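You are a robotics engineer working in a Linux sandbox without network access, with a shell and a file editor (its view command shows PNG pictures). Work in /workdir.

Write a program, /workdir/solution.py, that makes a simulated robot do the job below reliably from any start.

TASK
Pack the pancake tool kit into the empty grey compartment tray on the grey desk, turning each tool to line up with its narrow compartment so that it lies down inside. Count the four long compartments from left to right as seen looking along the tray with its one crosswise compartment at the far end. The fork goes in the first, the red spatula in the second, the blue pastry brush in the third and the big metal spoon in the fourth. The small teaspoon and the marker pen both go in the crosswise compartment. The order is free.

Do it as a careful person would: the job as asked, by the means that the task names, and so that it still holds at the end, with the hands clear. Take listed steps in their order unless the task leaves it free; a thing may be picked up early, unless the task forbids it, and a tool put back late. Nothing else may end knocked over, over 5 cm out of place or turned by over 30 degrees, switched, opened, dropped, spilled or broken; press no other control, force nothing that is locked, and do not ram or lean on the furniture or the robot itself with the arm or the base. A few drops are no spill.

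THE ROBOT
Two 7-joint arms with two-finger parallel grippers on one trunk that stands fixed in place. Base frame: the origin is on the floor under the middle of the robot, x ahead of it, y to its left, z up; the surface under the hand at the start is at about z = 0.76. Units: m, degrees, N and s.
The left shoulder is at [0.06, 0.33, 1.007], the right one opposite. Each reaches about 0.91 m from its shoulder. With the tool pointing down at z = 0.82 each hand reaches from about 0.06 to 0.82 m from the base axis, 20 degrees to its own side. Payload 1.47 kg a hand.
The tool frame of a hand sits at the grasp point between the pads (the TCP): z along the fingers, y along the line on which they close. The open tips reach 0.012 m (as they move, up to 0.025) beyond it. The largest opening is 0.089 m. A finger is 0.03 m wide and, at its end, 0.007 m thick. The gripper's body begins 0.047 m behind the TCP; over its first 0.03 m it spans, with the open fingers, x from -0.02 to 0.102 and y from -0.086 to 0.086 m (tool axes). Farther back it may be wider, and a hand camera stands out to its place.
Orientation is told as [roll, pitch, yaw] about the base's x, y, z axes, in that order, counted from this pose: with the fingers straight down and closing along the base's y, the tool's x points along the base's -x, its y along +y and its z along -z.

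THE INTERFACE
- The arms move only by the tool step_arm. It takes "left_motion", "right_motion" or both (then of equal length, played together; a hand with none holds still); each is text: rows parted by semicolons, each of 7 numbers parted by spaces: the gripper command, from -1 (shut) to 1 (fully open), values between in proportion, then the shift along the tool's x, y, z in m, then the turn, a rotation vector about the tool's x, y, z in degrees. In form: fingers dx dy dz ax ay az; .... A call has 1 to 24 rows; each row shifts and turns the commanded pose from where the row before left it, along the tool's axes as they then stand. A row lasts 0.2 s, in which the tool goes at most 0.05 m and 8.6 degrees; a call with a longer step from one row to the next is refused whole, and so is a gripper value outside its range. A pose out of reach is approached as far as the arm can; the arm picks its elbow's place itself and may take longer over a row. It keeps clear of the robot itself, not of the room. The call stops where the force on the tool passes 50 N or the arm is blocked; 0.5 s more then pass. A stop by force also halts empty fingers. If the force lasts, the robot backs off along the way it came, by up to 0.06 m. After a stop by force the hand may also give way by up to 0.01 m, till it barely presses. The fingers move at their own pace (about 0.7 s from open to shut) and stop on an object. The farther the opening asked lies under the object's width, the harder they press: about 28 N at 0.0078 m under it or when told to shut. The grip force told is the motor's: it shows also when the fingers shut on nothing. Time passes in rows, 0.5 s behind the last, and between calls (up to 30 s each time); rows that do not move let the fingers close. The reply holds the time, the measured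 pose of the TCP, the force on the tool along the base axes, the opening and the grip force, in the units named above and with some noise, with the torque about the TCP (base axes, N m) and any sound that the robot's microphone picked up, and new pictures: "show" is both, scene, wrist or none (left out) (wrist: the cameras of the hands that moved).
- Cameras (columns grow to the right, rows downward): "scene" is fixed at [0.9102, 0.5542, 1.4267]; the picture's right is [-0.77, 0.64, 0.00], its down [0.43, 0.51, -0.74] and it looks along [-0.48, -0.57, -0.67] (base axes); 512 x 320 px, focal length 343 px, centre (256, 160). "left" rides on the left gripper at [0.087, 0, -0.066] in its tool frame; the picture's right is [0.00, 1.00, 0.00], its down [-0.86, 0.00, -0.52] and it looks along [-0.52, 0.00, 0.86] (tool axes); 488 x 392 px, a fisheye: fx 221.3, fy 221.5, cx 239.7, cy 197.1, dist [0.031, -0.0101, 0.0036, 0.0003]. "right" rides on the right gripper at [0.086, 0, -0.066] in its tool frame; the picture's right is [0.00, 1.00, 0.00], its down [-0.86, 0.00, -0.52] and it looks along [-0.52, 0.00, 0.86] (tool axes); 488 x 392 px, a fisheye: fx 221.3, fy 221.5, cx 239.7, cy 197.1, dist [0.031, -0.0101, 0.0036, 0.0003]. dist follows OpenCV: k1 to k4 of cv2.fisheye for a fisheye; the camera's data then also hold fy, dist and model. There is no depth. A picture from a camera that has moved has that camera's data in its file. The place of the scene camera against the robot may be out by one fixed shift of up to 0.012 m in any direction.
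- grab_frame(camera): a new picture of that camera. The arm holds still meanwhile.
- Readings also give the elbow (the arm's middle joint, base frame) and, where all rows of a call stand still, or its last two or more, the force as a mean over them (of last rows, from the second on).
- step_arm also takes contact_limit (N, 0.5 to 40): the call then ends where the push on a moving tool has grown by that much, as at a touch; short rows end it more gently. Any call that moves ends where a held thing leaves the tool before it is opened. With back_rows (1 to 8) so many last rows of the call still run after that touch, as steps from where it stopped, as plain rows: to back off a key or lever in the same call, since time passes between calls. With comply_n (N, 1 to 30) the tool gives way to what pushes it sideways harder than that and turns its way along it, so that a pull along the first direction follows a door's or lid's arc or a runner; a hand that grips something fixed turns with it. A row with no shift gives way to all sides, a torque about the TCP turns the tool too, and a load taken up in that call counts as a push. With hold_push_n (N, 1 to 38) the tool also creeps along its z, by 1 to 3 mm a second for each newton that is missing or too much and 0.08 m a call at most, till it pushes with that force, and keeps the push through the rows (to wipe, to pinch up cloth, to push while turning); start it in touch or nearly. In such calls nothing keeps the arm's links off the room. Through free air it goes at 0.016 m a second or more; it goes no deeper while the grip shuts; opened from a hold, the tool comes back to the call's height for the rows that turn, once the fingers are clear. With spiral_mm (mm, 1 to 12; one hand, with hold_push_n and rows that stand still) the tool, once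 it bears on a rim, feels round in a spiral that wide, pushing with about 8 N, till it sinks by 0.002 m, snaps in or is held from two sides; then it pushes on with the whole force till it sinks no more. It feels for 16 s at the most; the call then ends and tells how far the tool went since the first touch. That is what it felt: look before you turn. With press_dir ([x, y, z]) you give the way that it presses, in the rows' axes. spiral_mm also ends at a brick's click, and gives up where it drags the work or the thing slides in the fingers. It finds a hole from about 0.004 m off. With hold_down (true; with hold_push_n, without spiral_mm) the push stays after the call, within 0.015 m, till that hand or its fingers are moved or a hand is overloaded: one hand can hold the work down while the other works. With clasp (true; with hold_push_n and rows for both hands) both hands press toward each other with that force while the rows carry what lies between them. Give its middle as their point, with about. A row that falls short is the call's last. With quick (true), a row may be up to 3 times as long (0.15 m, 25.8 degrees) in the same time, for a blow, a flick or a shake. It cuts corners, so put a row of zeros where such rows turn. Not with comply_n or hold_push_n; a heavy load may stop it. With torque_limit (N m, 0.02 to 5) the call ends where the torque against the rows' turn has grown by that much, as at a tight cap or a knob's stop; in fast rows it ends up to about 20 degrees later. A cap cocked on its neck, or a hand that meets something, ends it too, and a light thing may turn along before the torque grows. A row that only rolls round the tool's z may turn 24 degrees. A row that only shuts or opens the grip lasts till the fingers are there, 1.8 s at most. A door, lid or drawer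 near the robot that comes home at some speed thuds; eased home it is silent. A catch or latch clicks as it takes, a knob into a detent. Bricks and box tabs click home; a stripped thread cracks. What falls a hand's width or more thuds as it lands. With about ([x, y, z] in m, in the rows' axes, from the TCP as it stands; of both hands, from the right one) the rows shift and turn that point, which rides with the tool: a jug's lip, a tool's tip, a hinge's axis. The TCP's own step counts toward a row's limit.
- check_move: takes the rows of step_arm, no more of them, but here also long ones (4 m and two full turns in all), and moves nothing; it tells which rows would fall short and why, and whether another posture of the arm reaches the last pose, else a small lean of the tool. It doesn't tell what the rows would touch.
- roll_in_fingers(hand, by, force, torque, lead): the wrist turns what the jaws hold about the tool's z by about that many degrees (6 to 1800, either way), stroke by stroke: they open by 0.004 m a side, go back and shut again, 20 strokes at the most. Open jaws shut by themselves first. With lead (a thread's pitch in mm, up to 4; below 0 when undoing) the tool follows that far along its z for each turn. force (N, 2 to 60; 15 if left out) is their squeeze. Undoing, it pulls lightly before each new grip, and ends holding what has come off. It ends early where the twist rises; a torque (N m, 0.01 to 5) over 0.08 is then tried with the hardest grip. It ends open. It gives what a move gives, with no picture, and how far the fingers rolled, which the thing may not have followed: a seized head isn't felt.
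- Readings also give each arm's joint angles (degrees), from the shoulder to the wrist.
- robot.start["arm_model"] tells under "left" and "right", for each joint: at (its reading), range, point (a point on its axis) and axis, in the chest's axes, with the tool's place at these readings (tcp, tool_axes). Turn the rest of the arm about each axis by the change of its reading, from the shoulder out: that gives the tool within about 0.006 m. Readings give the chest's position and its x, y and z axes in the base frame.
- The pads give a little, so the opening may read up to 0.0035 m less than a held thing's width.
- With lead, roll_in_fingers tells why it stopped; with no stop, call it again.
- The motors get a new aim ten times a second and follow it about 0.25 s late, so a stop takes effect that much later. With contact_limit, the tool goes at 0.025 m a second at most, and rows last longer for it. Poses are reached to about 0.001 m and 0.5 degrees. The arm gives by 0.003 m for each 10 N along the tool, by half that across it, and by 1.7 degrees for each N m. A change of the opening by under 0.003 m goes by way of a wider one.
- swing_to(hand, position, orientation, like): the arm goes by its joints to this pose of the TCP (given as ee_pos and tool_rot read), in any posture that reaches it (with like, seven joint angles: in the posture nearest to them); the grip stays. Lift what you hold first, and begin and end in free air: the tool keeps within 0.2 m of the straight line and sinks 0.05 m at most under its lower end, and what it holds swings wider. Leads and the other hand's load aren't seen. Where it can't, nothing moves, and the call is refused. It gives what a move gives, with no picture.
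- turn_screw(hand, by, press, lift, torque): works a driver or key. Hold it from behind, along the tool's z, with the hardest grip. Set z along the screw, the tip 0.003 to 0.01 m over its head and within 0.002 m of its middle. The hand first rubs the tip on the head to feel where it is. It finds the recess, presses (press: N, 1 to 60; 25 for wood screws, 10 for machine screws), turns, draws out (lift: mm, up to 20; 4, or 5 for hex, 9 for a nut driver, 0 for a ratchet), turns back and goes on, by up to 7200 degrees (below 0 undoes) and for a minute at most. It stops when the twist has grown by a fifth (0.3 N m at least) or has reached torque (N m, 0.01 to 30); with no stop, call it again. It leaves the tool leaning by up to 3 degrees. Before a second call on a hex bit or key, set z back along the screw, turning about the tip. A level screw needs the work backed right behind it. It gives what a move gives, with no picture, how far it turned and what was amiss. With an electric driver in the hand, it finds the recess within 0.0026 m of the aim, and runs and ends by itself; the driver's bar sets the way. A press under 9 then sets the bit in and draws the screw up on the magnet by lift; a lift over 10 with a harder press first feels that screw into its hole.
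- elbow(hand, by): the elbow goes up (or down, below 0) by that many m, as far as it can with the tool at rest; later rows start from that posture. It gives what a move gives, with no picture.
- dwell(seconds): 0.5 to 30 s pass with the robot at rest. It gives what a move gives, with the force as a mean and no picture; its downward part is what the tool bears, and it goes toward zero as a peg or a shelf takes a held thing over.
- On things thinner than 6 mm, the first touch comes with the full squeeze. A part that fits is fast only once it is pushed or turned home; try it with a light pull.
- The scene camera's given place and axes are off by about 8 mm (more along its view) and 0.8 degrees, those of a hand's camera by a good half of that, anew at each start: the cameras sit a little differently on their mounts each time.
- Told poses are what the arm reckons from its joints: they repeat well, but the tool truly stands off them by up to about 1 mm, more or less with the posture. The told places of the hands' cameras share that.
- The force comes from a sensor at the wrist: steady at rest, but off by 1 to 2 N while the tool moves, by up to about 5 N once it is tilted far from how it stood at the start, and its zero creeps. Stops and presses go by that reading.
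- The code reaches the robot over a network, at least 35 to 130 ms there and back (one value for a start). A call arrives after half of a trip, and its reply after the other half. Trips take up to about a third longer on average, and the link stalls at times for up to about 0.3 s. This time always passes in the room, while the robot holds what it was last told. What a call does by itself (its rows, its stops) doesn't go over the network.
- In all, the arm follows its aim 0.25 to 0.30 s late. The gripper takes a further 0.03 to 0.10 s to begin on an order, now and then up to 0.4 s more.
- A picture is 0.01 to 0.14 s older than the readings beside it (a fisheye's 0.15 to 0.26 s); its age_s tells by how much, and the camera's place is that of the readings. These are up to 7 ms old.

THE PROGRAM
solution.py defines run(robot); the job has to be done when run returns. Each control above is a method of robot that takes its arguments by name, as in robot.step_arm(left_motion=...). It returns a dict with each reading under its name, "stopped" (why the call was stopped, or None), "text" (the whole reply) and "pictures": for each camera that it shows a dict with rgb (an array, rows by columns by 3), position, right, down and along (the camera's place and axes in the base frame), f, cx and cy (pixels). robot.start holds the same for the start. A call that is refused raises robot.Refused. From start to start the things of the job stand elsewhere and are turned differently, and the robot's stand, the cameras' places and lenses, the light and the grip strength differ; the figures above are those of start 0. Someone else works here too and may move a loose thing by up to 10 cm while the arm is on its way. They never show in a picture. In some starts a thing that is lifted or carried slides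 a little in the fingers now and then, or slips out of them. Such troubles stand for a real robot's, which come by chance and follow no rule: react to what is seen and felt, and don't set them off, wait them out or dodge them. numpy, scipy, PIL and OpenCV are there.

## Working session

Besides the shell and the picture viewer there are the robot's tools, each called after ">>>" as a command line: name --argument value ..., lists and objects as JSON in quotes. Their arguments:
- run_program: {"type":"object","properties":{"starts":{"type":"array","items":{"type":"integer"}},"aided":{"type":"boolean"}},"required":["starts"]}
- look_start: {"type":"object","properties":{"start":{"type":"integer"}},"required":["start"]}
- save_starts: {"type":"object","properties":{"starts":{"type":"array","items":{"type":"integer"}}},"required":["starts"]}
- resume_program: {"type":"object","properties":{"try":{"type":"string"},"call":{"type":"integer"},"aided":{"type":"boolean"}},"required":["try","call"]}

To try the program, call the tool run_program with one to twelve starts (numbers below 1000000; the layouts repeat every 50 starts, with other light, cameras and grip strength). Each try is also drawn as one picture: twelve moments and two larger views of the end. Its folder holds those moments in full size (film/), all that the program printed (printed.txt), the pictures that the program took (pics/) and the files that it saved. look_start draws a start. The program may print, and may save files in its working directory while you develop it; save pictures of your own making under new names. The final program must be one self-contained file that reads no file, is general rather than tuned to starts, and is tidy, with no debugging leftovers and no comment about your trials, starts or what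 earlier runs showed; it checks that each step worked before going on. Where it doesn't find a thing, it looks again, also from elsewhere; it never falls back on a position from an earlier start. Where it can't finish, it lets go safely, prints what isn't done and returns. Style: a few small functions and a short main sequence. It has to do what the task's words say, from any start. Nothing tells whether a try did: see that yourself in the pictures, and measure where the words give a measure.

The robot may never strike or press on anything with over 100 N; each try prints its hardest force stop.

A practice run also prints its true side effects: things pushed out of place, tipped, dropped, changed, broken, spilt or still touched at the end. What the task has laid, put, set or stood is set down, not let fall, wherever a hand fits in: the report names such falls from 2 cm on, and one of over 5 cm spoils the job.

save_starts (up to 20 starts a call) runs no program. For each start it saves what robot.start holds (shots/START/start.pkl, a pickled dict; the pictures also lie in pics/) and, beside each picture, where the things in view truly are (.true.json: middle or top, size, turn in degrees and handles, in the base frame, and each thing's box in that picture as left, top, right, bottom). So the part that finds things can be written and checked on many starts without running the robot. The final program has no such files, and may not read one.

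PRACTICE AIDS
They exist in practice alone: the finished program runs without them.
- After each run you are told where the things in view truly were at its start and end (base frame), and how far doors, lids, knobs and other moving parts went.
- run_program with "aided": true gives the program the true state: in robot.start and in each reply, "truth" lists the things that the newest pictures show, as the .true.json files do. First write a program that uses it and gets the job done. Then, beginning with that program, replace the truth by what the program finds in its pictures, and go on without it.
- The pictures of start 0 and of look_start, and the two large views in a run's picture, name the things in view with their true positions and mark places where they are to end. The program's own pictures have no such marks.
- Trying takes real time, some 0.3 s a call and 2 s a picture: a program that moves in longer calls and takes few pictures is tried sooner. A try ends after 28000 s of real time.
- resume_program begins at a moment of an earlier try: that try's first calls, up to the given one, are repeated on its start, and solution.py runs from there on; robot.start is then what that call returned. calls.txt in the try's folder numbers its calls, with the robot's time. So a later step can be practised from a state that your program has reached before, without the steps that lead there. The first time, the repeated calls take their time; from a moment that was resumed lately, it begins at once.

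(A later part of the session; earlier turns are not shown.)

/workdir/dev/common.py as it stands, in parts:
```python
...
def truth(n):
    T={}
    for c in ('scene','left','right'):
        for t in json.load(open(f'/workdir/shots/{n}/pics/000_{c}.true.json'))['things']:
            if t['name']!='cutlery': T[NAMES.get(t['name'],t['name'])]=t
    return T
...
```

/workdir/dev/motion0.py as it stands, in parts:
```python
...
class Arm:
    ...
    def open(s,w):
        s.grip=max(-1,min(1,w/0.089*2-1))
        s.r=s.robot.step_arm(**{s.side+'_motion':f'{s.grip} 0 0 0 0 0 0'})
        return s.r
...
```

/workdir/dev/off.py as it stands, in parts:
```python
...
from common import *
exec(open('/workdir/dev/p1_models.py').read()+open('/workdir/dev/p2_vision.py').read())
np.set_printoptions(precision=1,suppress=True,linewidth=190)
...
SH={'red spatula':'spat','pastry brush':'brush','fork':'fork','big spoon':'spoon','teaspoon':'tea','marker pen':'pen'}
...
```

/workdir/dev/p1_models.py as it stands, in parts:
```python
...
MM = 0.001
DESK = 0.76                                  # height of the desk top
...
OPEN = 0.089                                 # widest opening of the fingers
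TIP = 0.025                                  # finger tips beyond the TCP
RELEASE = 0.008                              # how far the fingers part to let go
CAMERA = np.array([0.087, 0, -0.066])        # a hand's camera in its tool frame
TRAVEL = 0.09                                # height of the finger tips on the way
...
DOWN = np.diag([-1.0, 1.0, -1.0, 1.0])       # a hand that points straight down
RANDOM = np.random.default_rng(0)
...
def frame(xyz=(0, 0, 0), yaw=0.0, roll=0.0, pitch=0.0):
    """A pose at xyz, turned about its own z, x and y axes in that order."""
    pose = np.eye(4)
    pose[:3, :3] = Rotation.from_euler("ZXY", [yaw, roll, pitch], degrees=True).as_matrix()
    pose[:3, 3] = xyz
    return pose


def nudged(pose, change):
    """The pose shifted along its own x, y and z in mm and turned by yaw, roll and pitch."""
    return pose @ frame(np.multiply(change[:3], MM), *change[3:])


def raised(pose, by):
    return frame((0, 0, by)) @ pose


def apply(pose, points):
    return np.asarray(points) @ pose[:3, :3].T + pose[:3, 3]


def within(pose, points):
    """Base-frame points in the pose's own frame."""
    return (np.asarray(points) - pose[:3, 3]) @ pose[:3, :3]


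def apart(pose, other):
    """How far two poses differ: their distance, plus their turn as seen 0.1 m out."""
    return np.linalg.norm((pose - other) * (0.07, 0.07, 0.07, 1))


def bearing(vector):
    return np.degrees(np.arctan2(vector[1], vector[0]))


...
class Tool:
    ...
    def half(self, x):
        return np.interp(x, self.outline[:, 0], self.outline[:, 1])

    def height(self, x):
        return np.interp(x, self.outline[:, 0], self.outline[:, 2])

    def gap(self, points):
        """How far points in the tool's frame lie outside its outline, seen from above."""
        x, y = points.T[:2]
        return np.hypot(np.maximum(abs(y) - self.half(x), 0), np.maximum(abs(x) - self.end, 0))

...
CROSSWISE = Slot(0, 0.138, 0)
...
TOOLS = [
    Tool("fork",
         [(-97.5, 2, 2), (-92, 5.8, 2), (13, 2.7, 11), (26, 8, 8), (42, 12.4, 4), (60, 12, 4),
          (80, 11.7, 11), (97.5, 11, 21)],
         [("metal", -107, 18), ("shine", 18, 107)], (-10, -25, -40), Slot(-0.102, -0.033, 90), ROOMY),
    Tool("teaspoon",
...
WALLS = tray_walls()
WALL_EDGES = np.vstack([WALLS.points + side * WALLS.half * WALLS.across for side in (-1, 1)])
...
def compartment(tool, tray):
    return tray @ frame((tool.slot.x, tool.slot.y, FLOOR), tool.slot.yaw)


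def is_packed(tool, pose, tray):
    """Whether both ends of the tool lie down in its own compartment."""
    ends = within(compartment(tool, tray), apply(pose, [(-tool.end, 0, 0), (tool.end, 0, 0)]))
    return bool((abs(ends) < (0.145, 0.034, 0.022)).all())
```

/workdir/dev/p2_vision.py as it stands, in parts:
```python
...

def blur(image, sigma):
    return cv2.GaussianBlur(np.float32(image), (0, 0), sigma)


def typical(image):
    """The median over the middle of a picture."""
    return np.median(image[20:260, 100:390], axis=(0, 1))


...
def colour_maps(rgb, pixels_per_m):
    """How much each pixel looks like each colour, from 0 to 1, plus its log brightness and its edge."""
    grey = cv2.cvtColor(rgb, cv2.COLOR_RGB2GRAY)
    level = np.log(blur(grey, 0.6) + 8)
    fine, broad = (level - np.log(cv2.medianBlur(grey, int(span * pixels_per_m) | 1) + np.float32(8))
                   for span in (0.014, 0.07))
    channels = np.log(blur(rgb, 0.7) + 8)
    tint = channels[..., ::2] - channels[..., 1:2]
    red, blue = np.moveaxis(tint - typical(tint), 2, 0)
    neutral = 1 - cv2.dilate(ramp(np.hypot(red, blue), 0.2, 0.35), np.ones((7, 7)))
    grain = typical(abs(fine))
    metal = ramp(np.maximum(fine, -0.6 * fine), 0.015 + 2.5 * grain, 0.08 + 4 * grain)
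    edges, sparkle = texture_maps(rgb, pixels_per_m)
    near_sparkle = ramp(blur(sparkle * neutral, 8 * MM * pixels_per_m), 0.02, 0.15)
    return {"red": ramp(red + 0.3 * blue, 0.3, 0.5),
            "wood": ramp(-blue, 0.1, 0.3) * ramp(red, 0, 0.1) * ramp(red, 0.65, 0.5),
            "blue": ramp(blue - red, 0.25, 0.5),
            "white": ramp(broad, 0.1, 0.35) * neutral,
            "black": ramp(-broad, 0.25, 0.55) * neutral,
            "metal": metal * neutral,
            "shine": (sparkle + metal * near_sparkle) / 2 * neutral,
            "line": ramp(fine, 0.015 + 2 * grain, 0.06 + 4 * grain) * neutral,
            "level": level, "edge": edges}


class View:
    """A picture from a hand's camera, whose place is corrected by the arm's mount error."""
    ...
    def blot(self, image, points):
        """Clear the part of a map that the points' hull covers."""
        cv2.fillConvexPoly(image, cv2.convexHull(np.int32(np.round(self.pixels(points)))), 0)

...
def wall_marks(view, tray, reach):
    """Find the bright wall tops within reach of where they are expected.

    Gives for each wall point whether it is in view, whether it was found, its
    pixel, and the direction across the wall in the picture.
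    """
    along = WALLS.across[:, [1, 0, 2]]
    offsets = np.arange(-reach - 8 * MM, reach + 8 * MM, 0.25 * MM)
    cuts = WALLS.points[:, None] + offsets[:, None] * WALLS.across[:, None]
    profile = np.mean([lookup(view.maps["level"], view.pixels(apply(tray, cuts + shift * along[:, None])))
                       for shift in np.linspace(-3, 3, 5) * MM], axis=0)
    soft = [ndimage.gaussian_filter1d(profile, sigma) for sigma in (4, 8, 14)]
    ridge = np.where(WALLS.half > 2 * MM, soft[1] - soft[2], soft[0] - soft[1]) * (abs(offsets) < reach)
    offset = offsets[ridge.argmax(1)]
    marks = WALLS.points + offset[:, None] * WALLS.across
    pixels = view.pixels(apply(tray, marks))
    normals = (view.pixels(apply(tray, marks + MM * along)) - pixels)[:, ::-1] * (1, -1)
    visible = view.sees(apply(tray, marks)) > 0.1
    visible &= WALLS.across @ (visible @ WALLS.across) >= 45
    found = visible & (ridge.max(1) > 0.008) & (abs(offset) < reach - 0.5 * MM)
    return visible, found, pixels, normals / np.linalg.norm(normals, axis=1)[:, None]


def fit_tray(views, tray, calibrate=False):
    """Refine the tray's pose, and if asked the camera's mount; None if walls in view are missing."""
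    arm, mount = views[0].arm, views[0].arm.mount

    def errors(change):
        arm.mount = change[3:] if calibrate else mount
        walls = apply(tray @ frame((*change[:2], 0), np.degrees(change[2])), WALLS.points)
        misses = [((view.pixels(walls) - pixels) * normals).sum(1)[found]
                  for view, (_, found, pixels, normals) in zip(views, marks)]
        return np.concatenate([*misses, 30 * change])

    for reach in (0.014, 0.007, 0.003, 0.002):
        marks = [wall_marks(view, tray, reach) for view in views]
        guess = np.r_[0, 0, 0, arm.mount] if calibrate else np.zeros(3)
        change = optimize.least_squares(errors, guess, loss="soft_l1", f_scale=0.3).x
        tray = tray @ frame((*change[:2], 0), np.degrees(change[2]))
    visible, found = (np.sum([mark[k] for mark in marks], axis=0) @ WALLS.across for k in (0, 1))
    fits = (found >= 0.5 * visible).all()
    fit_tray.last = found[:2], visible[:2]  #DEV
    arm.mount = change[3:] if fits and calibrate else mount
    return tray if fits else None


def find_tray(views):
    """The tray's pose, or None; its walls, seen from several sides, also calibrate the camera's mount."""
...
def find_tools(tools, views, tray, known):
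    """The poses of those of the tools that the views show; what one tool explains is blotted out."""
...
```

```bash
cd /workdir; python - <<'E'
s=open('dev/p2_vision.py').read()
s=s.replace("(visible @ WALLS.across) >= 45","(visible @ WALLS.across) >= 25")
s=s.replace("np.concatenate([*misses, 30 * change])","np.concatenate([*misses, 1500 * change[:2], 200 * change[2:3], 30 * change[3:]])")
s=s.replace("fits = (found >= 0.5 * visible).all()","fits = (found >= 0.55 * visible - 15).all()")
s=s.replace("red, blue = np.moveaxis(tint - typical(tint), 2, 0)","cast = np.median(tint[MIDDLE][abs(tint[MIDDLE]).max(2) < 0.35], axis=0)\n    red, blue = np.moveaxis(tint - cast, 2, 0)")
s=s.replace('''    """The median over the middle of a picture."""
    return np.median(image[20:260, 100:390], axis=(0, 1))''','''    return np.median(image[MIDDLE], axis=(0, 1))''').replace('def blur(','MIDDLE = np.s_[20:260, 100:390]\n\n\ndef blur(',1)
open('dev/p2_vision.py','w').write(s)
E
cat > dev/p3_motion.py <<'E'
# -------------------------------------------------------------------- moving

class Setback(Exception):
    """A step did not work; the job looks again and retries."""


def hand_pose(xyz, yaw, roll=0.0, pitch=0.0):
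    return frame(xyz, yaw, roll, pitch) @ DOWN


def coordinates(pose):
    """A hand's pose as x, y, z, yaw, roll, pitch."""
    return np.r_[pose[:3, 3], Rotation.from_matrix((pose @ DOWN)[:3, :3]).as_euler("ZXY", degrees=True)]


def above(pose, height=TRAVEL):
    """The hand's pose, raised so that its finger tips are at least that high over the desk."""
    return raised(pose, max(DESK + height - apply(pose, (0, 0, TIP))[2], 0))


class Arm:
    def __init__(self, robot, side):
        self.robot, self.side, self.reply = robot, side, robot.start
        self.sign = 1 if side == "left" else -1
        self.shoulder = np.add(robot.start["chest position"], robot.start["arm_model"][side]["point"][0])
        self.mount = np.zeros(6)             # the camera's shift and turn from its told place
        self.opening = OPEN

    def read(self, name):
        return np.array(self.reply[f"{self.side}_{name}"])

    @property
    def pose(self):
        pose = frame(self.read("ee_pos"))
        pose[:3, :3] = Rotation.from_euler("xyz", self.read("tool_rot"), degrees=True).as_matrix()
        return pose @ DOWN

    @property
    def holds(self):
        return self.read("width") > self.opening + 1.5 * MM

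    def twist(self, pose):
        """Roughly the angle of the last joint with the hand at a pose."""
        return self.sign * (coordinates(pose)[3] - bearing(pose[:3, 3] - self.shoulder)) % 360 - 180

    def stretch(self, pose):
        """The least distance from the shoulder to the wrist with the hand at a pose."""
        x, y, z = within(pose, self.shoulder)
        return np.hypot(np.hypot(x, y) - 0.076, z + 0.247)

    def strain(self, pose):
        """How awkward a pose is for the arm; infinite beyond its reach or the wrist's turn."""
        stretch = self.stretch(pose)
        twist = abs(self.twist(pose)) if stretch < 0.641 else 180
        if twist > 145:
            return np.inf
        return 10 * stretch + 600 * max(stretch - 0.63, 0) + 0.3 * max(twist - 100, 0)

    def play(self, rows, **options):
        """Run rows of shifts and turns; tells why they stopped early, if they did."""
        for first in range(0, len(rows), 24):
            text = "; ".join(" ".join(f"{value:.5f}" for value in (2 * self.opening / OPEN - 1, *row))
                             for row in rows[first:first + 24])
            self.reply = self.robot.step_arm(**{f"{self.side}_motion": text}, **options)
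            if self.reply["stopped"]:
                return self.reply["stopped"]
        return None

    def move(self, *poses, step=0.04, **options):
        """Go through the poses in straight lines, never turning the wrist past its end, and settle."""
        last, rows = self.pose, []
        start, twist = coordinates(last), self.read("joint angles")[6]
        for pose in poses:
            way = coordinates(pose) - start
            swing = bearing(pose[:3, 3] - self.shoulder) - bearing(start[:3] - self.shoulder)
            turn = swing + self.sign * (self.twist(pose) - twist)
            if np.hypot(*way[:2]) < 0.06 and pose[:3, 0] @ last[:3, 0] > 0.99:
                turn = 0
            way[3] += 360 * round((turn - way[3]) / 360)
            count = 1 + int(max(np.linalg.norm(way[:3]) / step, abs(way[3:]).sum() / 8))
            for point in np.linspace(start, start + way, count + 1)[1:]:
                here = hand_pose(point[:3], *point[3:])
                change = np.linalg.inv(last) @ here
                rows.append([*change[:3, 3], *Rotation.from_matrix(change[:3, :3]).as_rotvec(degrees=True)])
                last = here
            start, twist = start + way, twist + self.sign * (way[3] - swing)
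        return self.play(rows + [np.zeros(6)] * 2, **options)

    def travel(self, pose):
        """Rise, cross over and come down to a pose in free air."""
        for _ in range(2):
            stopped = self.move(above(self.pose), above(pose), pose)
            if stopped or apart(self.pose, pose) < 4 * MM:
                break
        if stopped or apart(self.pose, pose) > 0.02:
            raise Setback(stopped or f"the {self.side} hand fell short of its goal")

    def feel(self, pose, force=2.5):
        """Go slowly to a pose or till something is touched; tells how far short of it the hand is."""
        self.move(pose, step=5 * MM, contact_limit=force)
        return np.linalg.norm((self.pose - pose)[:3, 3])

    def set_opening(self, width):
        self.opening = min(width, OPEN)
        self.play([np.zeros(6)])

    def straighten(self):
        """Swing an elbow that has wandered sideways back on top, where the joints have most room."""
        angles = self.read("joint angles")
        if abs(angles[2]) > 45:
            self.move(above(self.pose, 0.13))
            heading = -self.sign * bearing(self.read("ee_pos") - self.shoulder)
            self.reply = self.robot.swing_to(
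                hand=self.side, position=self.read("ee_pos").tolist(), orientation=self.read("tool_rot").tolist(),
                like=[float(angle) for angle in (heading, 95 - 0.85 * angles[3], 0, angles[3], 0, 70, angles[6])])

    def park(self):
        pose = hand_pose((0.38, self.sign * 0.46, DESK + 0.25), self.sign * 200)
        if apart(self.pose, pose) > 0.02:
            self.straighten()
            self.travel(pose)

    def snap(self):
        return View(self.robot.grab_frame(camera=self.side)["pictures"][self.side], self)

    def viewpoint(self, camera, yaw):
        """The hand's pose that puts its camera at a place, or as near to that as the arm gets."""
        outward = (camera - self.shoulder) * (1, 1, 0)
        outward /= np.linalg.norm(outward)
        ahead, aside, _ = within(frame(yaw=yaw), outward)
        for short in np.arange(0, 0.6, 0.01):
            lean = min(250 * short, 25)
            pose = hand_pose(camera - max(short - 0.1, 0) * outward, yaw, lean * aside, -lean * ahead)
            if self.stretch(pose @ frame(-CAMERA)) < 0.63:
                break
        return pose @ frame(-CAMERA)

    def look(self, camera, *yaws):
        """Take a picture from a place, with the hand at whichever yaw turns the wrist least."""
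        twist = self.read("joint angles")[6]
        self.straighten()
        self.opening = OPEN
        self.travel(min((self.viewpoint(camera, yaw) for yaw in yaws),
                        key=lambda pose: abs(self.twist(pose) - 0.3 * twist)))
        return self.snap()


E
cat > dev/p4_plan.py <<'E'
# ------------------------------------------------------------------ planning

Grip = namedtuple("Grip", "x turn pitch depth")
Pick = namedtuple("Pick", "cost arm grip opening hand firm")
Plan = namedtuple("Plan", "cost pick place goal")


def clearance(hand, opening, obstacles):
    """Roughly the least distance from the hand to obstacle points; below zero if they meet."""
    x, y, z = within(hand, obstacles).T
    back = TIP - z
    thickness = np.interp(back, (0.008, 0.01, 0.039, 0.053, 0.063), (0.007, 0.013, 0.013, 0.027, 0.05))
    fingers = np.max([-back, abs(x) - 0.015, abs(y) - opening / 2 - thickness], axis=0)
    body = np.max([0.068 - back, abs(x - 0.038) - 0.066, abs(y) - 0.065], axis=0)
    housing = np.max([0.09 - back, abs(x - 0.025) - 0.085, abs(y) - 0.065], axis=0)
    return min(fingers.min(), body.min(), housing.min())


def gripping(tool, pose, grip, roll):
    """The hand's pose on a tool, rolled by some degrees about the tool's axis."""
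    return (pose @ hand_pose((grip.x, 0, tool.height(grip.x)), grip.turn, roll, grip.pitch)
            @ frame((0, 0, grip.depth - TIP)))


def picks(tool, pose, arms, obstacles):
    """All the ways to take hold of a tool; a hold is firm if the finger tips reach well past its middle."""
    rolls = (0, -5, 5, -10, 10, -15, 15, -21, 21, -27, 27)
    for (rank, x), turn, pitch, roll, play in itertools.product(
            enumerate(tool.grips), (180, 0), range(-36, 37, 6), rolls, (8 * MM, 5 * MM, 3 * MM)):
        opening = 2 * (tool.half([x - 0.015, x + 0.015]).max() + play)
        down = frame(roll=roll, pitch=pitch)[2, :3]
        corner = abs(down[:2]) @ (0.015, opening / 2 + 0.007)
        grip = Grip(x, turn, pitch, min((tool.height(x) - 1 * MM - corner) / down[2], 0.011))
        overlap = grip.depth + 0.009 * abs(down[0])
        if overlap < -1.5 * MM:
            continue
        hand = gripping(tool, pose, grip, roll)
        able = [arm for arm in arms if arm.strain(hand) < np.inf]
        room = clearance(hand, opening, obstacles) if able else 0
        if room > 1 * MM:
            cost = (3 * rank + 4 * (turn == 0) + 0.5 * abs(pitch) + 1.5 * abs(roll)
                    + 3000 * (8 * MM - play) + 4000 * max(5 * MM - room, 0) + 5000 * max(3.3 * MM - overlap, 0))
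            yield from (Pick(cost + arm.strain(hand), arm, grip, opening, hand, overlap > 3.3 * MM) for arm in able)


def best_plan(tool, options, goals, obstacles):
    """The cheapest of the picks together with a way to lay the tool at one of the goals, or None."""
    best = Plan(np.inf, None, None, None)
    for pick in sorted(options, key=lambda option: option.cost):
        release = 2 * tool.half(pick.grip.x) + RELEASE
        for (penalty, goal), roll in itertools.product(goals, (0, -8, 8, -15, 15)):
            cost = pick.cost + penalty + 1.5 * abs(roll)
            if cost < best.cost:
                place = gripping(tool, goal, pick.grip, roll)
                cost += pick.arm.strain(place) + 0.01 * abs(pick.arm.twist(place) - pick.arm.twist(pick.hand))
                if cost < best.cost and clearance(place, release, obstacles) > 0:
                    best = Plan(cost, pick, place, goal)
    return best if best.pick else None


def berths(tool, tray, others):
    """Poses for a tool in its compartment, either way round, each with a cost for crowding."""
    for (rank, (along, across, turn)), flip in itertools.product(enumerate(tool.berths), (0, 180)):
        goal = nudged(compartment(tool, tray), (along, across, 0, turn + flip))
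        crowding = np.sum(tool.gap(within(goal, others)) < 1 * MM)
        bowl_inward = tool.metal and tool.slot is CROSSWISE and (along > 0) == (flip > 0)
        yield 0.5 * rank + 15 * np.sqrt(crowding) + 40 * bowl_inward, goal


def slide_plan(tool, pose, options, obstacles):
    """A way to slide a tool that is awkward to lift nearer to the arm and more in line with it, or None."""
    plans = []
    for pick in sorted(options, key=lambda option: option.cost)[:8]:
        pivot = apply(pose, (pick.grip.x, 0, 0))
        for x, y, turn in itertools.product(*[np.arange(-0.06, 0.07, 0.02)] * 2, range(-40, 41, 20)):
            moves = [frame(pivot + (share * x, share * y, 0), share * turn) @ frame(-pivot) for share in (0.3, 0.6, 1)]
            goal, place = moves[-1] @ pose, moves[-1] @ pick.hand
            if (x, y, turn) != (0, 0, 0) and all(
                    pick.arm.strain(move @ pick.hand) < np.inf and clearance(move @ pick.hand, pick.opening, obstacles) > 0
                    and tool.gap(within(move @ pose, obstacles)).min() > 3 * MM for move in moves):
                outward = (goal[:3, 3] - pick.arm.shoulder)[:2]
                room = min(tool.gap(within(goal, obstacles)).min(), 0.04)
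                awkward = np.linalg.norm(outward) - 0.15 * abs(outward @ goal[:2, 0]) - room
                plans.append(Plan(pick.cost + 500 * awkward, pick, place, goal))
    return min(plans, key=lambda plan: plan.cost, default=None)


E
cat > dev/p5_job.py <<'E'
# ------------------------------------------------------------------- the job

SURVEY = [((0.30, 0.17, 0.34), 40), ((0.62, 0, 0.30), 90), ((0.80, 0.17, 0.34), 180), ((0.50, 0.27, 0.34), 270)]
ROUNDS = 5                                   # times to go over all the tools
TRIES = 5                                    # moves of one tool in a round


class Job:
    def __init__(self, robot):
        self.arms = [Arm(robot, "left"), Arm(robot, "right")]
        self.failures = (Setback, robot.Refused)
        self.arm = self.arms[0]              # the arm at work; the other one is parked
        self.tray = None
        self.places = {}                     # where each tool was last seen or left

    def use(self, arm):
        self.arms[arm is self.arms[0]].park()
        self.arm = arm
        return arm

    def arm_for(self, point):
        """Put the nearer arm to work, unless the one at work is nearly as near."""
        return self.use(min(self.arms, key=lambda arm: max(np.linalg.norm((point - arm.shoulder)[:2]), 0.6)
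                            - 0.05 * (arm is self.arm)))

    def note(self, views, tools):
        self.places.update(find_tools(tools, views, self.tray, self.places))

    def survey(self, arm):
        """Look over the tray and one side of the desk, each time from slightly different places."""
        self.use(arm)
        for _ in range(3):
            views = [arm.look((x, y * arm.sign, DESK + z) + RANDOM.uniform(-0.015, 0.015, 3), yaw * arm.sign)
                     for (x, y, z), yaw in SURVEY]
            tray = find_tray(views)
            if tray is not None:
                self.tray = tray
                return self.note(views, TOOLS)
        raise Setback("the tray was not found")

    def sweep(self):
        """Look straight down into every compartment."""
        views = []
        for tool in sorted(TOOLS[:5], key=lambda tool: (tool.slot.y, tool.slot.x)):
            slot = compartment(tool, self.tray)
            yaw = bearing(slot[:3, 0])
            views.append(self.arm_for(self.tray[:3, 3]).look(apply(slot, (0, 0, 0.3)), yaw, yaw + 180))
        self.note(views, TOOLS)

    def inspect(self, tool, guess):
        """Look closely at the place where a tool should be, from two sides; gives its pose or None."""
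        arm, views = self.arm_for(guess[:3, 3]), []
        stances = [frame(guess[:3, 3], bearing(guess[:3, 0]) + turn) for turn in (0, 180)]
        stance = min(stances, key=lambda stance: abs(arm.twist(stance @ DOWN) - 0.3 * arm.twist(arm.pose)))
        for aside in (-0.026, 0.026):
            camera = apply(stance, (0.04 - tool.end, aside, 0.2) + RANDOM.uniform(-0.005, 0.005, 3))
            views.append(arm.look(camera, bearing(stance[:3, 0])))
        tray = fit_tray(views, self.tray)
        if tray is None or apart(tray, self.tray) > 4 * MM:
            self.survey(arm)
        found = find_tools(TOOLS, views, self.tray, {**self.places, tool: guess})
        self.places.pop(tool, None)
        self.places.update(found)
        return found.get(tool)

    def locate(self, tool):
        """The tool's pose, confirmed from close by; if it isn't where it was, search for it."""
        searches = [self.sweep] + [lambda arm=arm: self.survey(arm) for arm in self.arms[::-self.arm.sign]][::-1]
        for _ in range(8):
            guess = self.places.get(tool)
            if guess is None and not searches:
                break
            if guess is None:
                searches.pop(0)()
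                continue
            pose = self.inspect(tool, guess)
            if pose is not None and apart(pose, guess) < 0.025:
                return pose
        raise Setback("it was not found")

    def plan(self, tool, pose):
        """How to bring the tool into its compartment, or failing that to a handier place."""
        walls = apply(self.tray, WALL_EDGES)
        others = np.vstack([apply(place, other.edge) for other, place in self.places.items() if other is not tool]
                           or [np.zeros(3)])
        obstacles = np.vstack([walls, others])
        options = list(picks(tool, pose, self.arms, obstacles))
        return (best_plan(tool, [pick for pick in options if pick.firm], list(berths(tool, self.tray, others)), walls)
                or slide_plan(tool, pose, options, obstacles))

    def grasp(self, tool, pick):
        arm = self.use(pick.arm)
        arm.straighten()
        arm.opening = pick.opening
        arm.travel(pick.hand @ frame((0, 0, -0.055)))
        if arm.feel(pick.hand) > 6 * MM:
            raise Setback("the fingers met something on the way down")
        width = 2 * tool.half(pick.grip.x)
        arm.set_opening(0 if pick.firm else width - 5 * MM)
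        if not arm.holds or abs(arm.read("width") - width) > 7 * MM:
            arm.set_opening(pick.opening)
            raise Setback("the fingers did not close on its handle")

    def release(self):
        """Part the fingers a little and draw them straight out."""
        self.arm.set_opening(self.arm.read("width") + RELEASE + 2 * MM)
        self.arm.move(self.arm.pose @ frame((0, 0, -0.02)), above(self.arm.pose), step=0.02)

    def carry(self, tool, pose, plan):
        """Lift the tool, bring it over its compartment and lay it down there."""
        arm = self.arm
        in_hand = np.linalg.inv(arm.pose) @ pose
        try:
            arm.move(raised(arm.pose, 0.02), step=0.01)
            self.check_hold()
            arm.travel(above(plan.place, 0.075))
            self.check_hold()
            view = arm.snap()
            for part in tool.parts:
                view.blot(view.clear, apply(arm.pose @ in_hand, part.inside * 1.1))
            tray = fit_tray([view], self.tray)
            if tray is None:
                raise Setback("the tray has been moved")
            place = raised(tray @ np.linalg.inv(self.tray) @ plan.place, -1 * MM)
            if apart(tray, self.tray) < 3 * MM:
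                place = raised(plan.place, -1 * MM)
            else:
                arm.move(above(place, 0.075))
            if arm.feel(place) > 0.012 and arm.holds and arm.feel(place) > 0.012:
                raise Setback("it does not go down into its compartment")
            self.check_hold()
        finally:
            self.places[tool] = arm.pose @ in_hand

    def check_hold(self):
        if not self.arm.holds:
            raise Setback("it slipped out of the fingers")

    def put_back(self, tool, pose, pick):
        """Lay a tool that is still in the hand down where it was taken from."""
        try:
            self.arm.travel(raised(pick.hand, 0.06))
        finally:
            if self.arm.holds:
                self.arm.feel(raised(self.arm.pose, (pick.hand - self.arm.pose)[2, 3]))
            self.places[tool] = self.arm.pose @ np.linalg.inv(pick.hand) @ pose

    def shift(self, tool, pose):
        """Move the tool as planned; whatever happens, the hand ends empty and clear."""
        plan = self.plan(tool, pose)
        if plan is None:
            raise Setback("the fingers cannot get at it")
        try:
            self.grasp(tool, plan.pick)
            if is_packed(tool, plan.goal, self.tray):
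                self.carry(tool, pose, plan)
            else:
                self.arm.move(raised(self.arm.pose, 2 * MM), raised(plan.place, 2 * MM), step=5 * MM, contact_limit=4)
                self.places[tool] = plan.goal
        except self.failures:
            if self.arm.holds:
                self.put_back(tool, pose, plan.pick)
            raise
        finally:
            last = self.places[tool]
            self.places[tool] = frame((*last[:2, 3], min(last[2, 3], DESK + 0.02)), bearing(last[:3, 0]))
            self.release()

    def pack(self, tool):
        """Move the tool till it is seen to lie in its compartment; tells if it lay there from the first."""
        for attempt in range(TRIES):
            try:
                pose = self.locate(tool)
                if is_packed(tool, pose, self.tray):
                    self.undone.pop(tool, None)
                    return attempt == 0
                self.undone[tool] = "it does not lie in its compartment"
                self.shift(tool, pose)
            except self.failures as setback:
                self.undone[tool] = setback
                print(f"{tool.name}: {setback}")
                if "not found" in str(setback) or "cannot" in str(setback):
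                    break
        return False


def run(robot):
    job = Job(robot)
    job.undone = dict.fromkeys(TOOLS, "not begun")
    for arm in job.arms:
        job.survey(arm)
    for _ in range(ROUNDS):
        if all([job.pack(tool) for tool in TOOLS]):
            break
    job.arm.park()
    for tool, reason in job.undone.items():
        print(f"Not done: the {tool.name} is not packed ({reason}).")
E
cat > dev/devlog.py <<'E'


# ======================================================================= dev: logging wrapper (truth for diagnostics only)
import pickle, time, traceback
KEY={'red spatula':'silicone spatula','pastry brush':'pastry brush','fork':'fork','big spoon':'spoon','teaspoon':'teaspoon','marker pen':'marker pen'}
DROP=0.0
def tpose(t): return frame((*t['centre'][:2],t['foot_top_z'][0]),t['yaw'])
def fmt(v): return ' '.join(f'{x:.0f}' for x in v)
class Log:
    def __init__(s,robot):
        s.r=robot; s.start=robot.start; s.Refused=robot.Refused; s.T={}; s.D=[]; s.tag=''; s.last=robot.start; s.held=None; s.f=open('dev.txt','w'); s.note(robot.start); s.n=0; s.job=None
    def say(s,*a): print(f"{s.last['time_s']:6.1f}",*a,file=s.f,flush=True)
    def note(s,r):
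        for t in r.get('truth') or []:
            o=s.T.get(t['name'])
            if t['name']=='cutlery' or 'centre' not in t: continue
            if o and t['name']!=s.held and (np.linalg.norm(np.subtract(o['centre'],t['centre']))>.0025 or abs((o.get('yaw',0)-t.get('yaw',0)+180)%360-180)>2): s.say('   MOVED',s.tag,t['name'],o['centre'],o.get('yaw'),'->',t['centre'],t.get('yaw'))
            s.T[t['name']]=t
    def got(s,r):
        s.last=r; s.note(r)
        if r['stopped']: s.say('   STOP',s.tag,r['stopped'][:90])
        ex=[l for l in r['text'].split('\n') if not l.startswith(('time_s','left_','right_','chest','stopped')) and 'joints allow' not in l]
        if ex: s.say('   TEXT',str(ex)[:200])
        return r
    def step_arm(s,**k): return s.got(s.r.step_arm(**k))
    def swing_to(s,**k):
        j=s.last[k['hand']+'_joint angles']; t=s.last['time_s']; r=s.got(s.r.swing_to(**k)); s.say('   swing',k['hand'],fmt(j),'->',fmt(r[k['hand']+'_joint angles']),round(r['time_s']-t,1)); return r
    def grab_frame(s,camera):
        r=s.r.grab_frame(camera=camera); s.note(r)
        s.D.append((camera,{k:v for k,v in s.last.items() if k not in('pictures','truth')},r['pictures'][camera],s.tag,dict(s.T),s.job.tray,s.n,dict((t.name,p) for t,p in s.job.places.items()))); return r
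    def err(s,name,p):
        t=s.T.get(name)
        if t is None or p is None: return 'None' if p is None else fmt(p[:3,3]*1000)+f' yaw {bearing(p[:3,0]):.0f} slope {np.degrees(np.arcsin(p[2,0])):.0f}'
        e=within(tpose(t),p[:3,3])*1000; y=(bearing(p[:3,0])-t['yaw']+180)%360-180
        return f"err {fmt(e)} yaw {y:.1f}"+(f" slope {np.degrees(np.arcsin(p[2,0])):.0f} tilt {t['tilt']} z {t['foot_top_z']}" if abs(p[2,0])>.01 or t['tilt']>3 else '')+(' BAD' if abs(e[0])>12 or abs(e[1])>5 or abs(y)>8 else '')
_run=run
def run(robot):
    L=Log(robot); t0=time.time(); rnd=np.random.default_rng(int(abs(robot.start['pictures']['left']['rgb'].sum())))
    def wrap(name,before=None,after=None):
        f=getattr(Job,name)
        def g(self,*a):
            L.job=self; old=L.tag,L.n
            if before: before(self,*a)
            try: r=f(self,*a)
            except Exception as e:
                if not getattr(e,'said',0): L.say(' SETBACK',name,repr(e)[:160]); e.said=1
                raise
            finally: L.tag=old[0]
            if after: after(self,r,*a)
            return r
        setattr(Job,name,g)
    def tag(t): L.tag=t; L.n+=1
    def all_places(j): return ' | '.join(f'{t.name[-5:]} {L.err(KEY[t.name],j.places.get(t))}' for t in TOOLS)
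    wrap('survey',lambda j,a:tag('survey'),lambda j,r,a:L.say('survey',a.side,'tray',L.err('cutlery tray',j.tray),'|',all_places(j)))
    wrap('sweep',lambda j:tag('sweep'),lambda j,r:L.say('sweep',all_places(j)))
    def insp(j,r,t,g):
        G=sorted(find_tools.last,key=lambda g:-g[0]); L.held=None
        L.say('inspect',f'#{len(L.D)-2}',t.name,j.arm.side[0],L.err(KEY[t.name],r),[(g[2].name[-5:],round(float(g[0]),2)) for g in G if g[1] is r or g[2].metal==t.metal and g[0]>.18][:3],'PACKED' if r is not None and is_packed(t,r,j.tray) else '')
    wrap('inspect',lambda j,t,g:tag('close '+KEY[t.name]),insp)
    wrap('plan',None,lambda j,p,t,pose:L.say('plan',t.name,p and f"{p.pick.arm.side} cost {p.cost:.0f} x {p.pick.grip.x} depth {p.pick.grip.depth*1000:.1f} open {p.pick.opening*1000:.0f} pick {fmt(coordinates(p.pick.hand)[3:])} place {fmt(coordinates(p.place)[3:])} {'' if is_packed(t,p.goal,j.tray) else 'SLIDE '+fmt((p.goal-pose)[:2,3]*1000)}"))
    def held(j,r,t,p): L.held=KEY[t.name]; L.say('  grasped w',j.arm.read('width'))
    wrap('grasp',lambda j,t,p:tag('grasp '+KEY[t.name]),held)
    def carry(j,t,pose,p):
        tag('hover '+KEY[t.name])
        if rnd.random()<DROP:
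            a=j.arm; a.move(above(a.pose)); c0,c1=coordinates(a.pose),coordinates(above(p.place)); c1[3]=c0[3]+(c1[3]-c0[3]+180)%360-180; u=rnd.uniform(.1,1); c=c0+u*(c1-c0); ih=np.linalg.inv(p.pick.hand)@pose
            a.move(hand_pose(c[:3],*c[3:])); a.set_opening(.03); a.set_opening(0); j.places[t]=a.pose@ih; raise Setback(f'DEV DROP {u:.2f}')
    wrap('carry',carry,lambda j,r,t,pose,p:L.say('  laid short',fmt((j.arm.pose-p.place)[:3,3]*1000),'walls',*fit_tray.last))
    try: _run(L)
    except Exception: L.say(traceback.format_exc()); print(traceback.format_exc()[-600:])
    finally:
        pickle.dump(L.D,open('log.pkl','wb'))
        if L.T:
            tr=tpose(L.T['cutlery tray']); o=[]
            for t in TOOLS:
                q=L.T[KEY[t.name]]; e=within(compartment(t,tr),q['centre'])
                if not(abs(e[1])<.034 and abs(e[0])<.14 and q['foot_top_z'][1]<DESK+.045): o.append(t.name)
            print('RESULT','OK' if not o else f'FAIL {o}'); L.say('RESULT','OK' if not o else f'FAIL {o}')
        L.say('pictures',len(L.D),'real',round(time.time()-t0),'cpu',round(time.process_time()))
E
cat > dev/build.sh <<'E'
#!/bin/bash
# usage: build.sh final | build.sh dev [drop probability]
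cd /workdir
if [ "$1" = final ]; then cat dev/p1_models.py dev/p2_vision.py dev/p3_motion.py dev/p4_plan.py dev/p5_job.py | grep -v '#DEV' > solution.py
else cat dev/p1_models.py dev/p2_vision.py dev/p3_motion.py dev/p4_plan.py dev/p5_job.py dev/devlog.py | sed "s/^DROP=0.0/DROP=${2:-0.0}/" > solution.py; fi
python -c "import ast;ast.parse(open('solution.py').read())"; wc -l solution.py
E
chmod +x dev/build.sh; dev/build.sh dev
cat > dev/t2.py <<'E'
from off import *
exec(open('dev/p3_motion.py').read()+open('dev/p4_plan.py').read()+open('dev/p5_job.py').read())
K2={'red spatula':'spatula','pastry brush':'brush','fork':'fork','big spoon':'spoon','teaspoon':'teaspoon','marker pen':'pen'}
class R: start=start(0); Refused=KeyError
J=Job(R)
for n in map(int,sys.argv[1:]):
    T=truth(n);J.tray=tpose(T['tray']);J.places={t:tpose(T[K2[t.name]]) for t in TOOLS};o=''
    for tool in TOOLS:
        t0=time.time(); pose=J.places[tool]
        try: p=J.plan(tool,pose)
        except Setback: p=None
        if p is None: o+=f' {SH[tool.name]} NONE |'
        elif p.cost>35: o+=f' {SH[tool.name]} {p.cost:.0f} {p.pick.arm.side[0]} x{p.pick.grip.x*1000:.0f} d{p.pick.grip.depth*1000:.1f} o{p.pick.opening*1000:.0f} {coordinates(p.pick.hand)[3:].round()} {coordinates(p.place)[3:].round()} {"" if is_packed(tool,p.goal,J.tray) else ("SLIDE",(p.goal-pose)[:2,3]*1000)} {time.time()-t0:.1f}s|'
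    if o: print(n,o,flush=True)
E
export OMP_NUM_THREADS=1; python dev/t2.py $(seq 0 24) > /tmp/a.txt & python dev/t2.py $(seq 25 49) > /tmp/b.txt; wait; cat /tmp/a.txt /tmp/b.txt
```

```text
980 solution.py
3  spoon 35 r x5 d3.0 o24 [164.   0.  36.] [-90.   0.  36.]  0.4s|
5  pen 62 l x-15 d3.3 o23 [ 69. -15.   0.] [175.   0.   0.]  0.6s|
9  spoon 81 r x5 d2.5 o14 [-108.   27.   12.] [-90.   0.  12.]  0.4s| pen 40 l x0 d2.4 o33 [ 70. -10.   6.] [175.   0.   6.]  0.6s|
20  spoon 63 r x5 d4.6 o18 [112. -27.   0.] [-90.   0.   0.]  0.3s| pen 50 l x0 d3.3 o23 [ 76. -15.  -0.] [175.   0.   0.]  0.4s|
22  spoon 36 r x5 d5.1 o24 [-103.   10.   12.] [-90.   0.  12.]  0.6s|
31  spoon 44 r x5 d2.1 o24 [116. -15.  18.] [-90.   0.  18.]  0.5s| pen 54 l x0 d3.3 o23 [ 66. -15.  -0.] [175.   0.   0.]  0.6s|
35  pen 394 l x0 d-1.5 o27 [-101.   27.    0.] [-141.   27.    0.] ('SLIDE', array([-60.,  60.])) 1.6s|
38  pen 390 l x-30 d-1.9 o27 [ 75. -15.  18.] [115. -15.  18.] ('SLIDE', array([ 0.4, 61.8])) 1.6s|
40  spoon 36 r x5 d3.9 o24 [-104.    5.   24.] [-90.   0.  24.]  0.6s|
44  spoon 47 r x5 d0.6 o24 [135. -15.  24.] [-90.   0.  24.]  0.4s|
46  spoon 52 r x5 d1.7 o24 [-103.   21.   12.] [-90.   0.  12.]  0.4s|
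```

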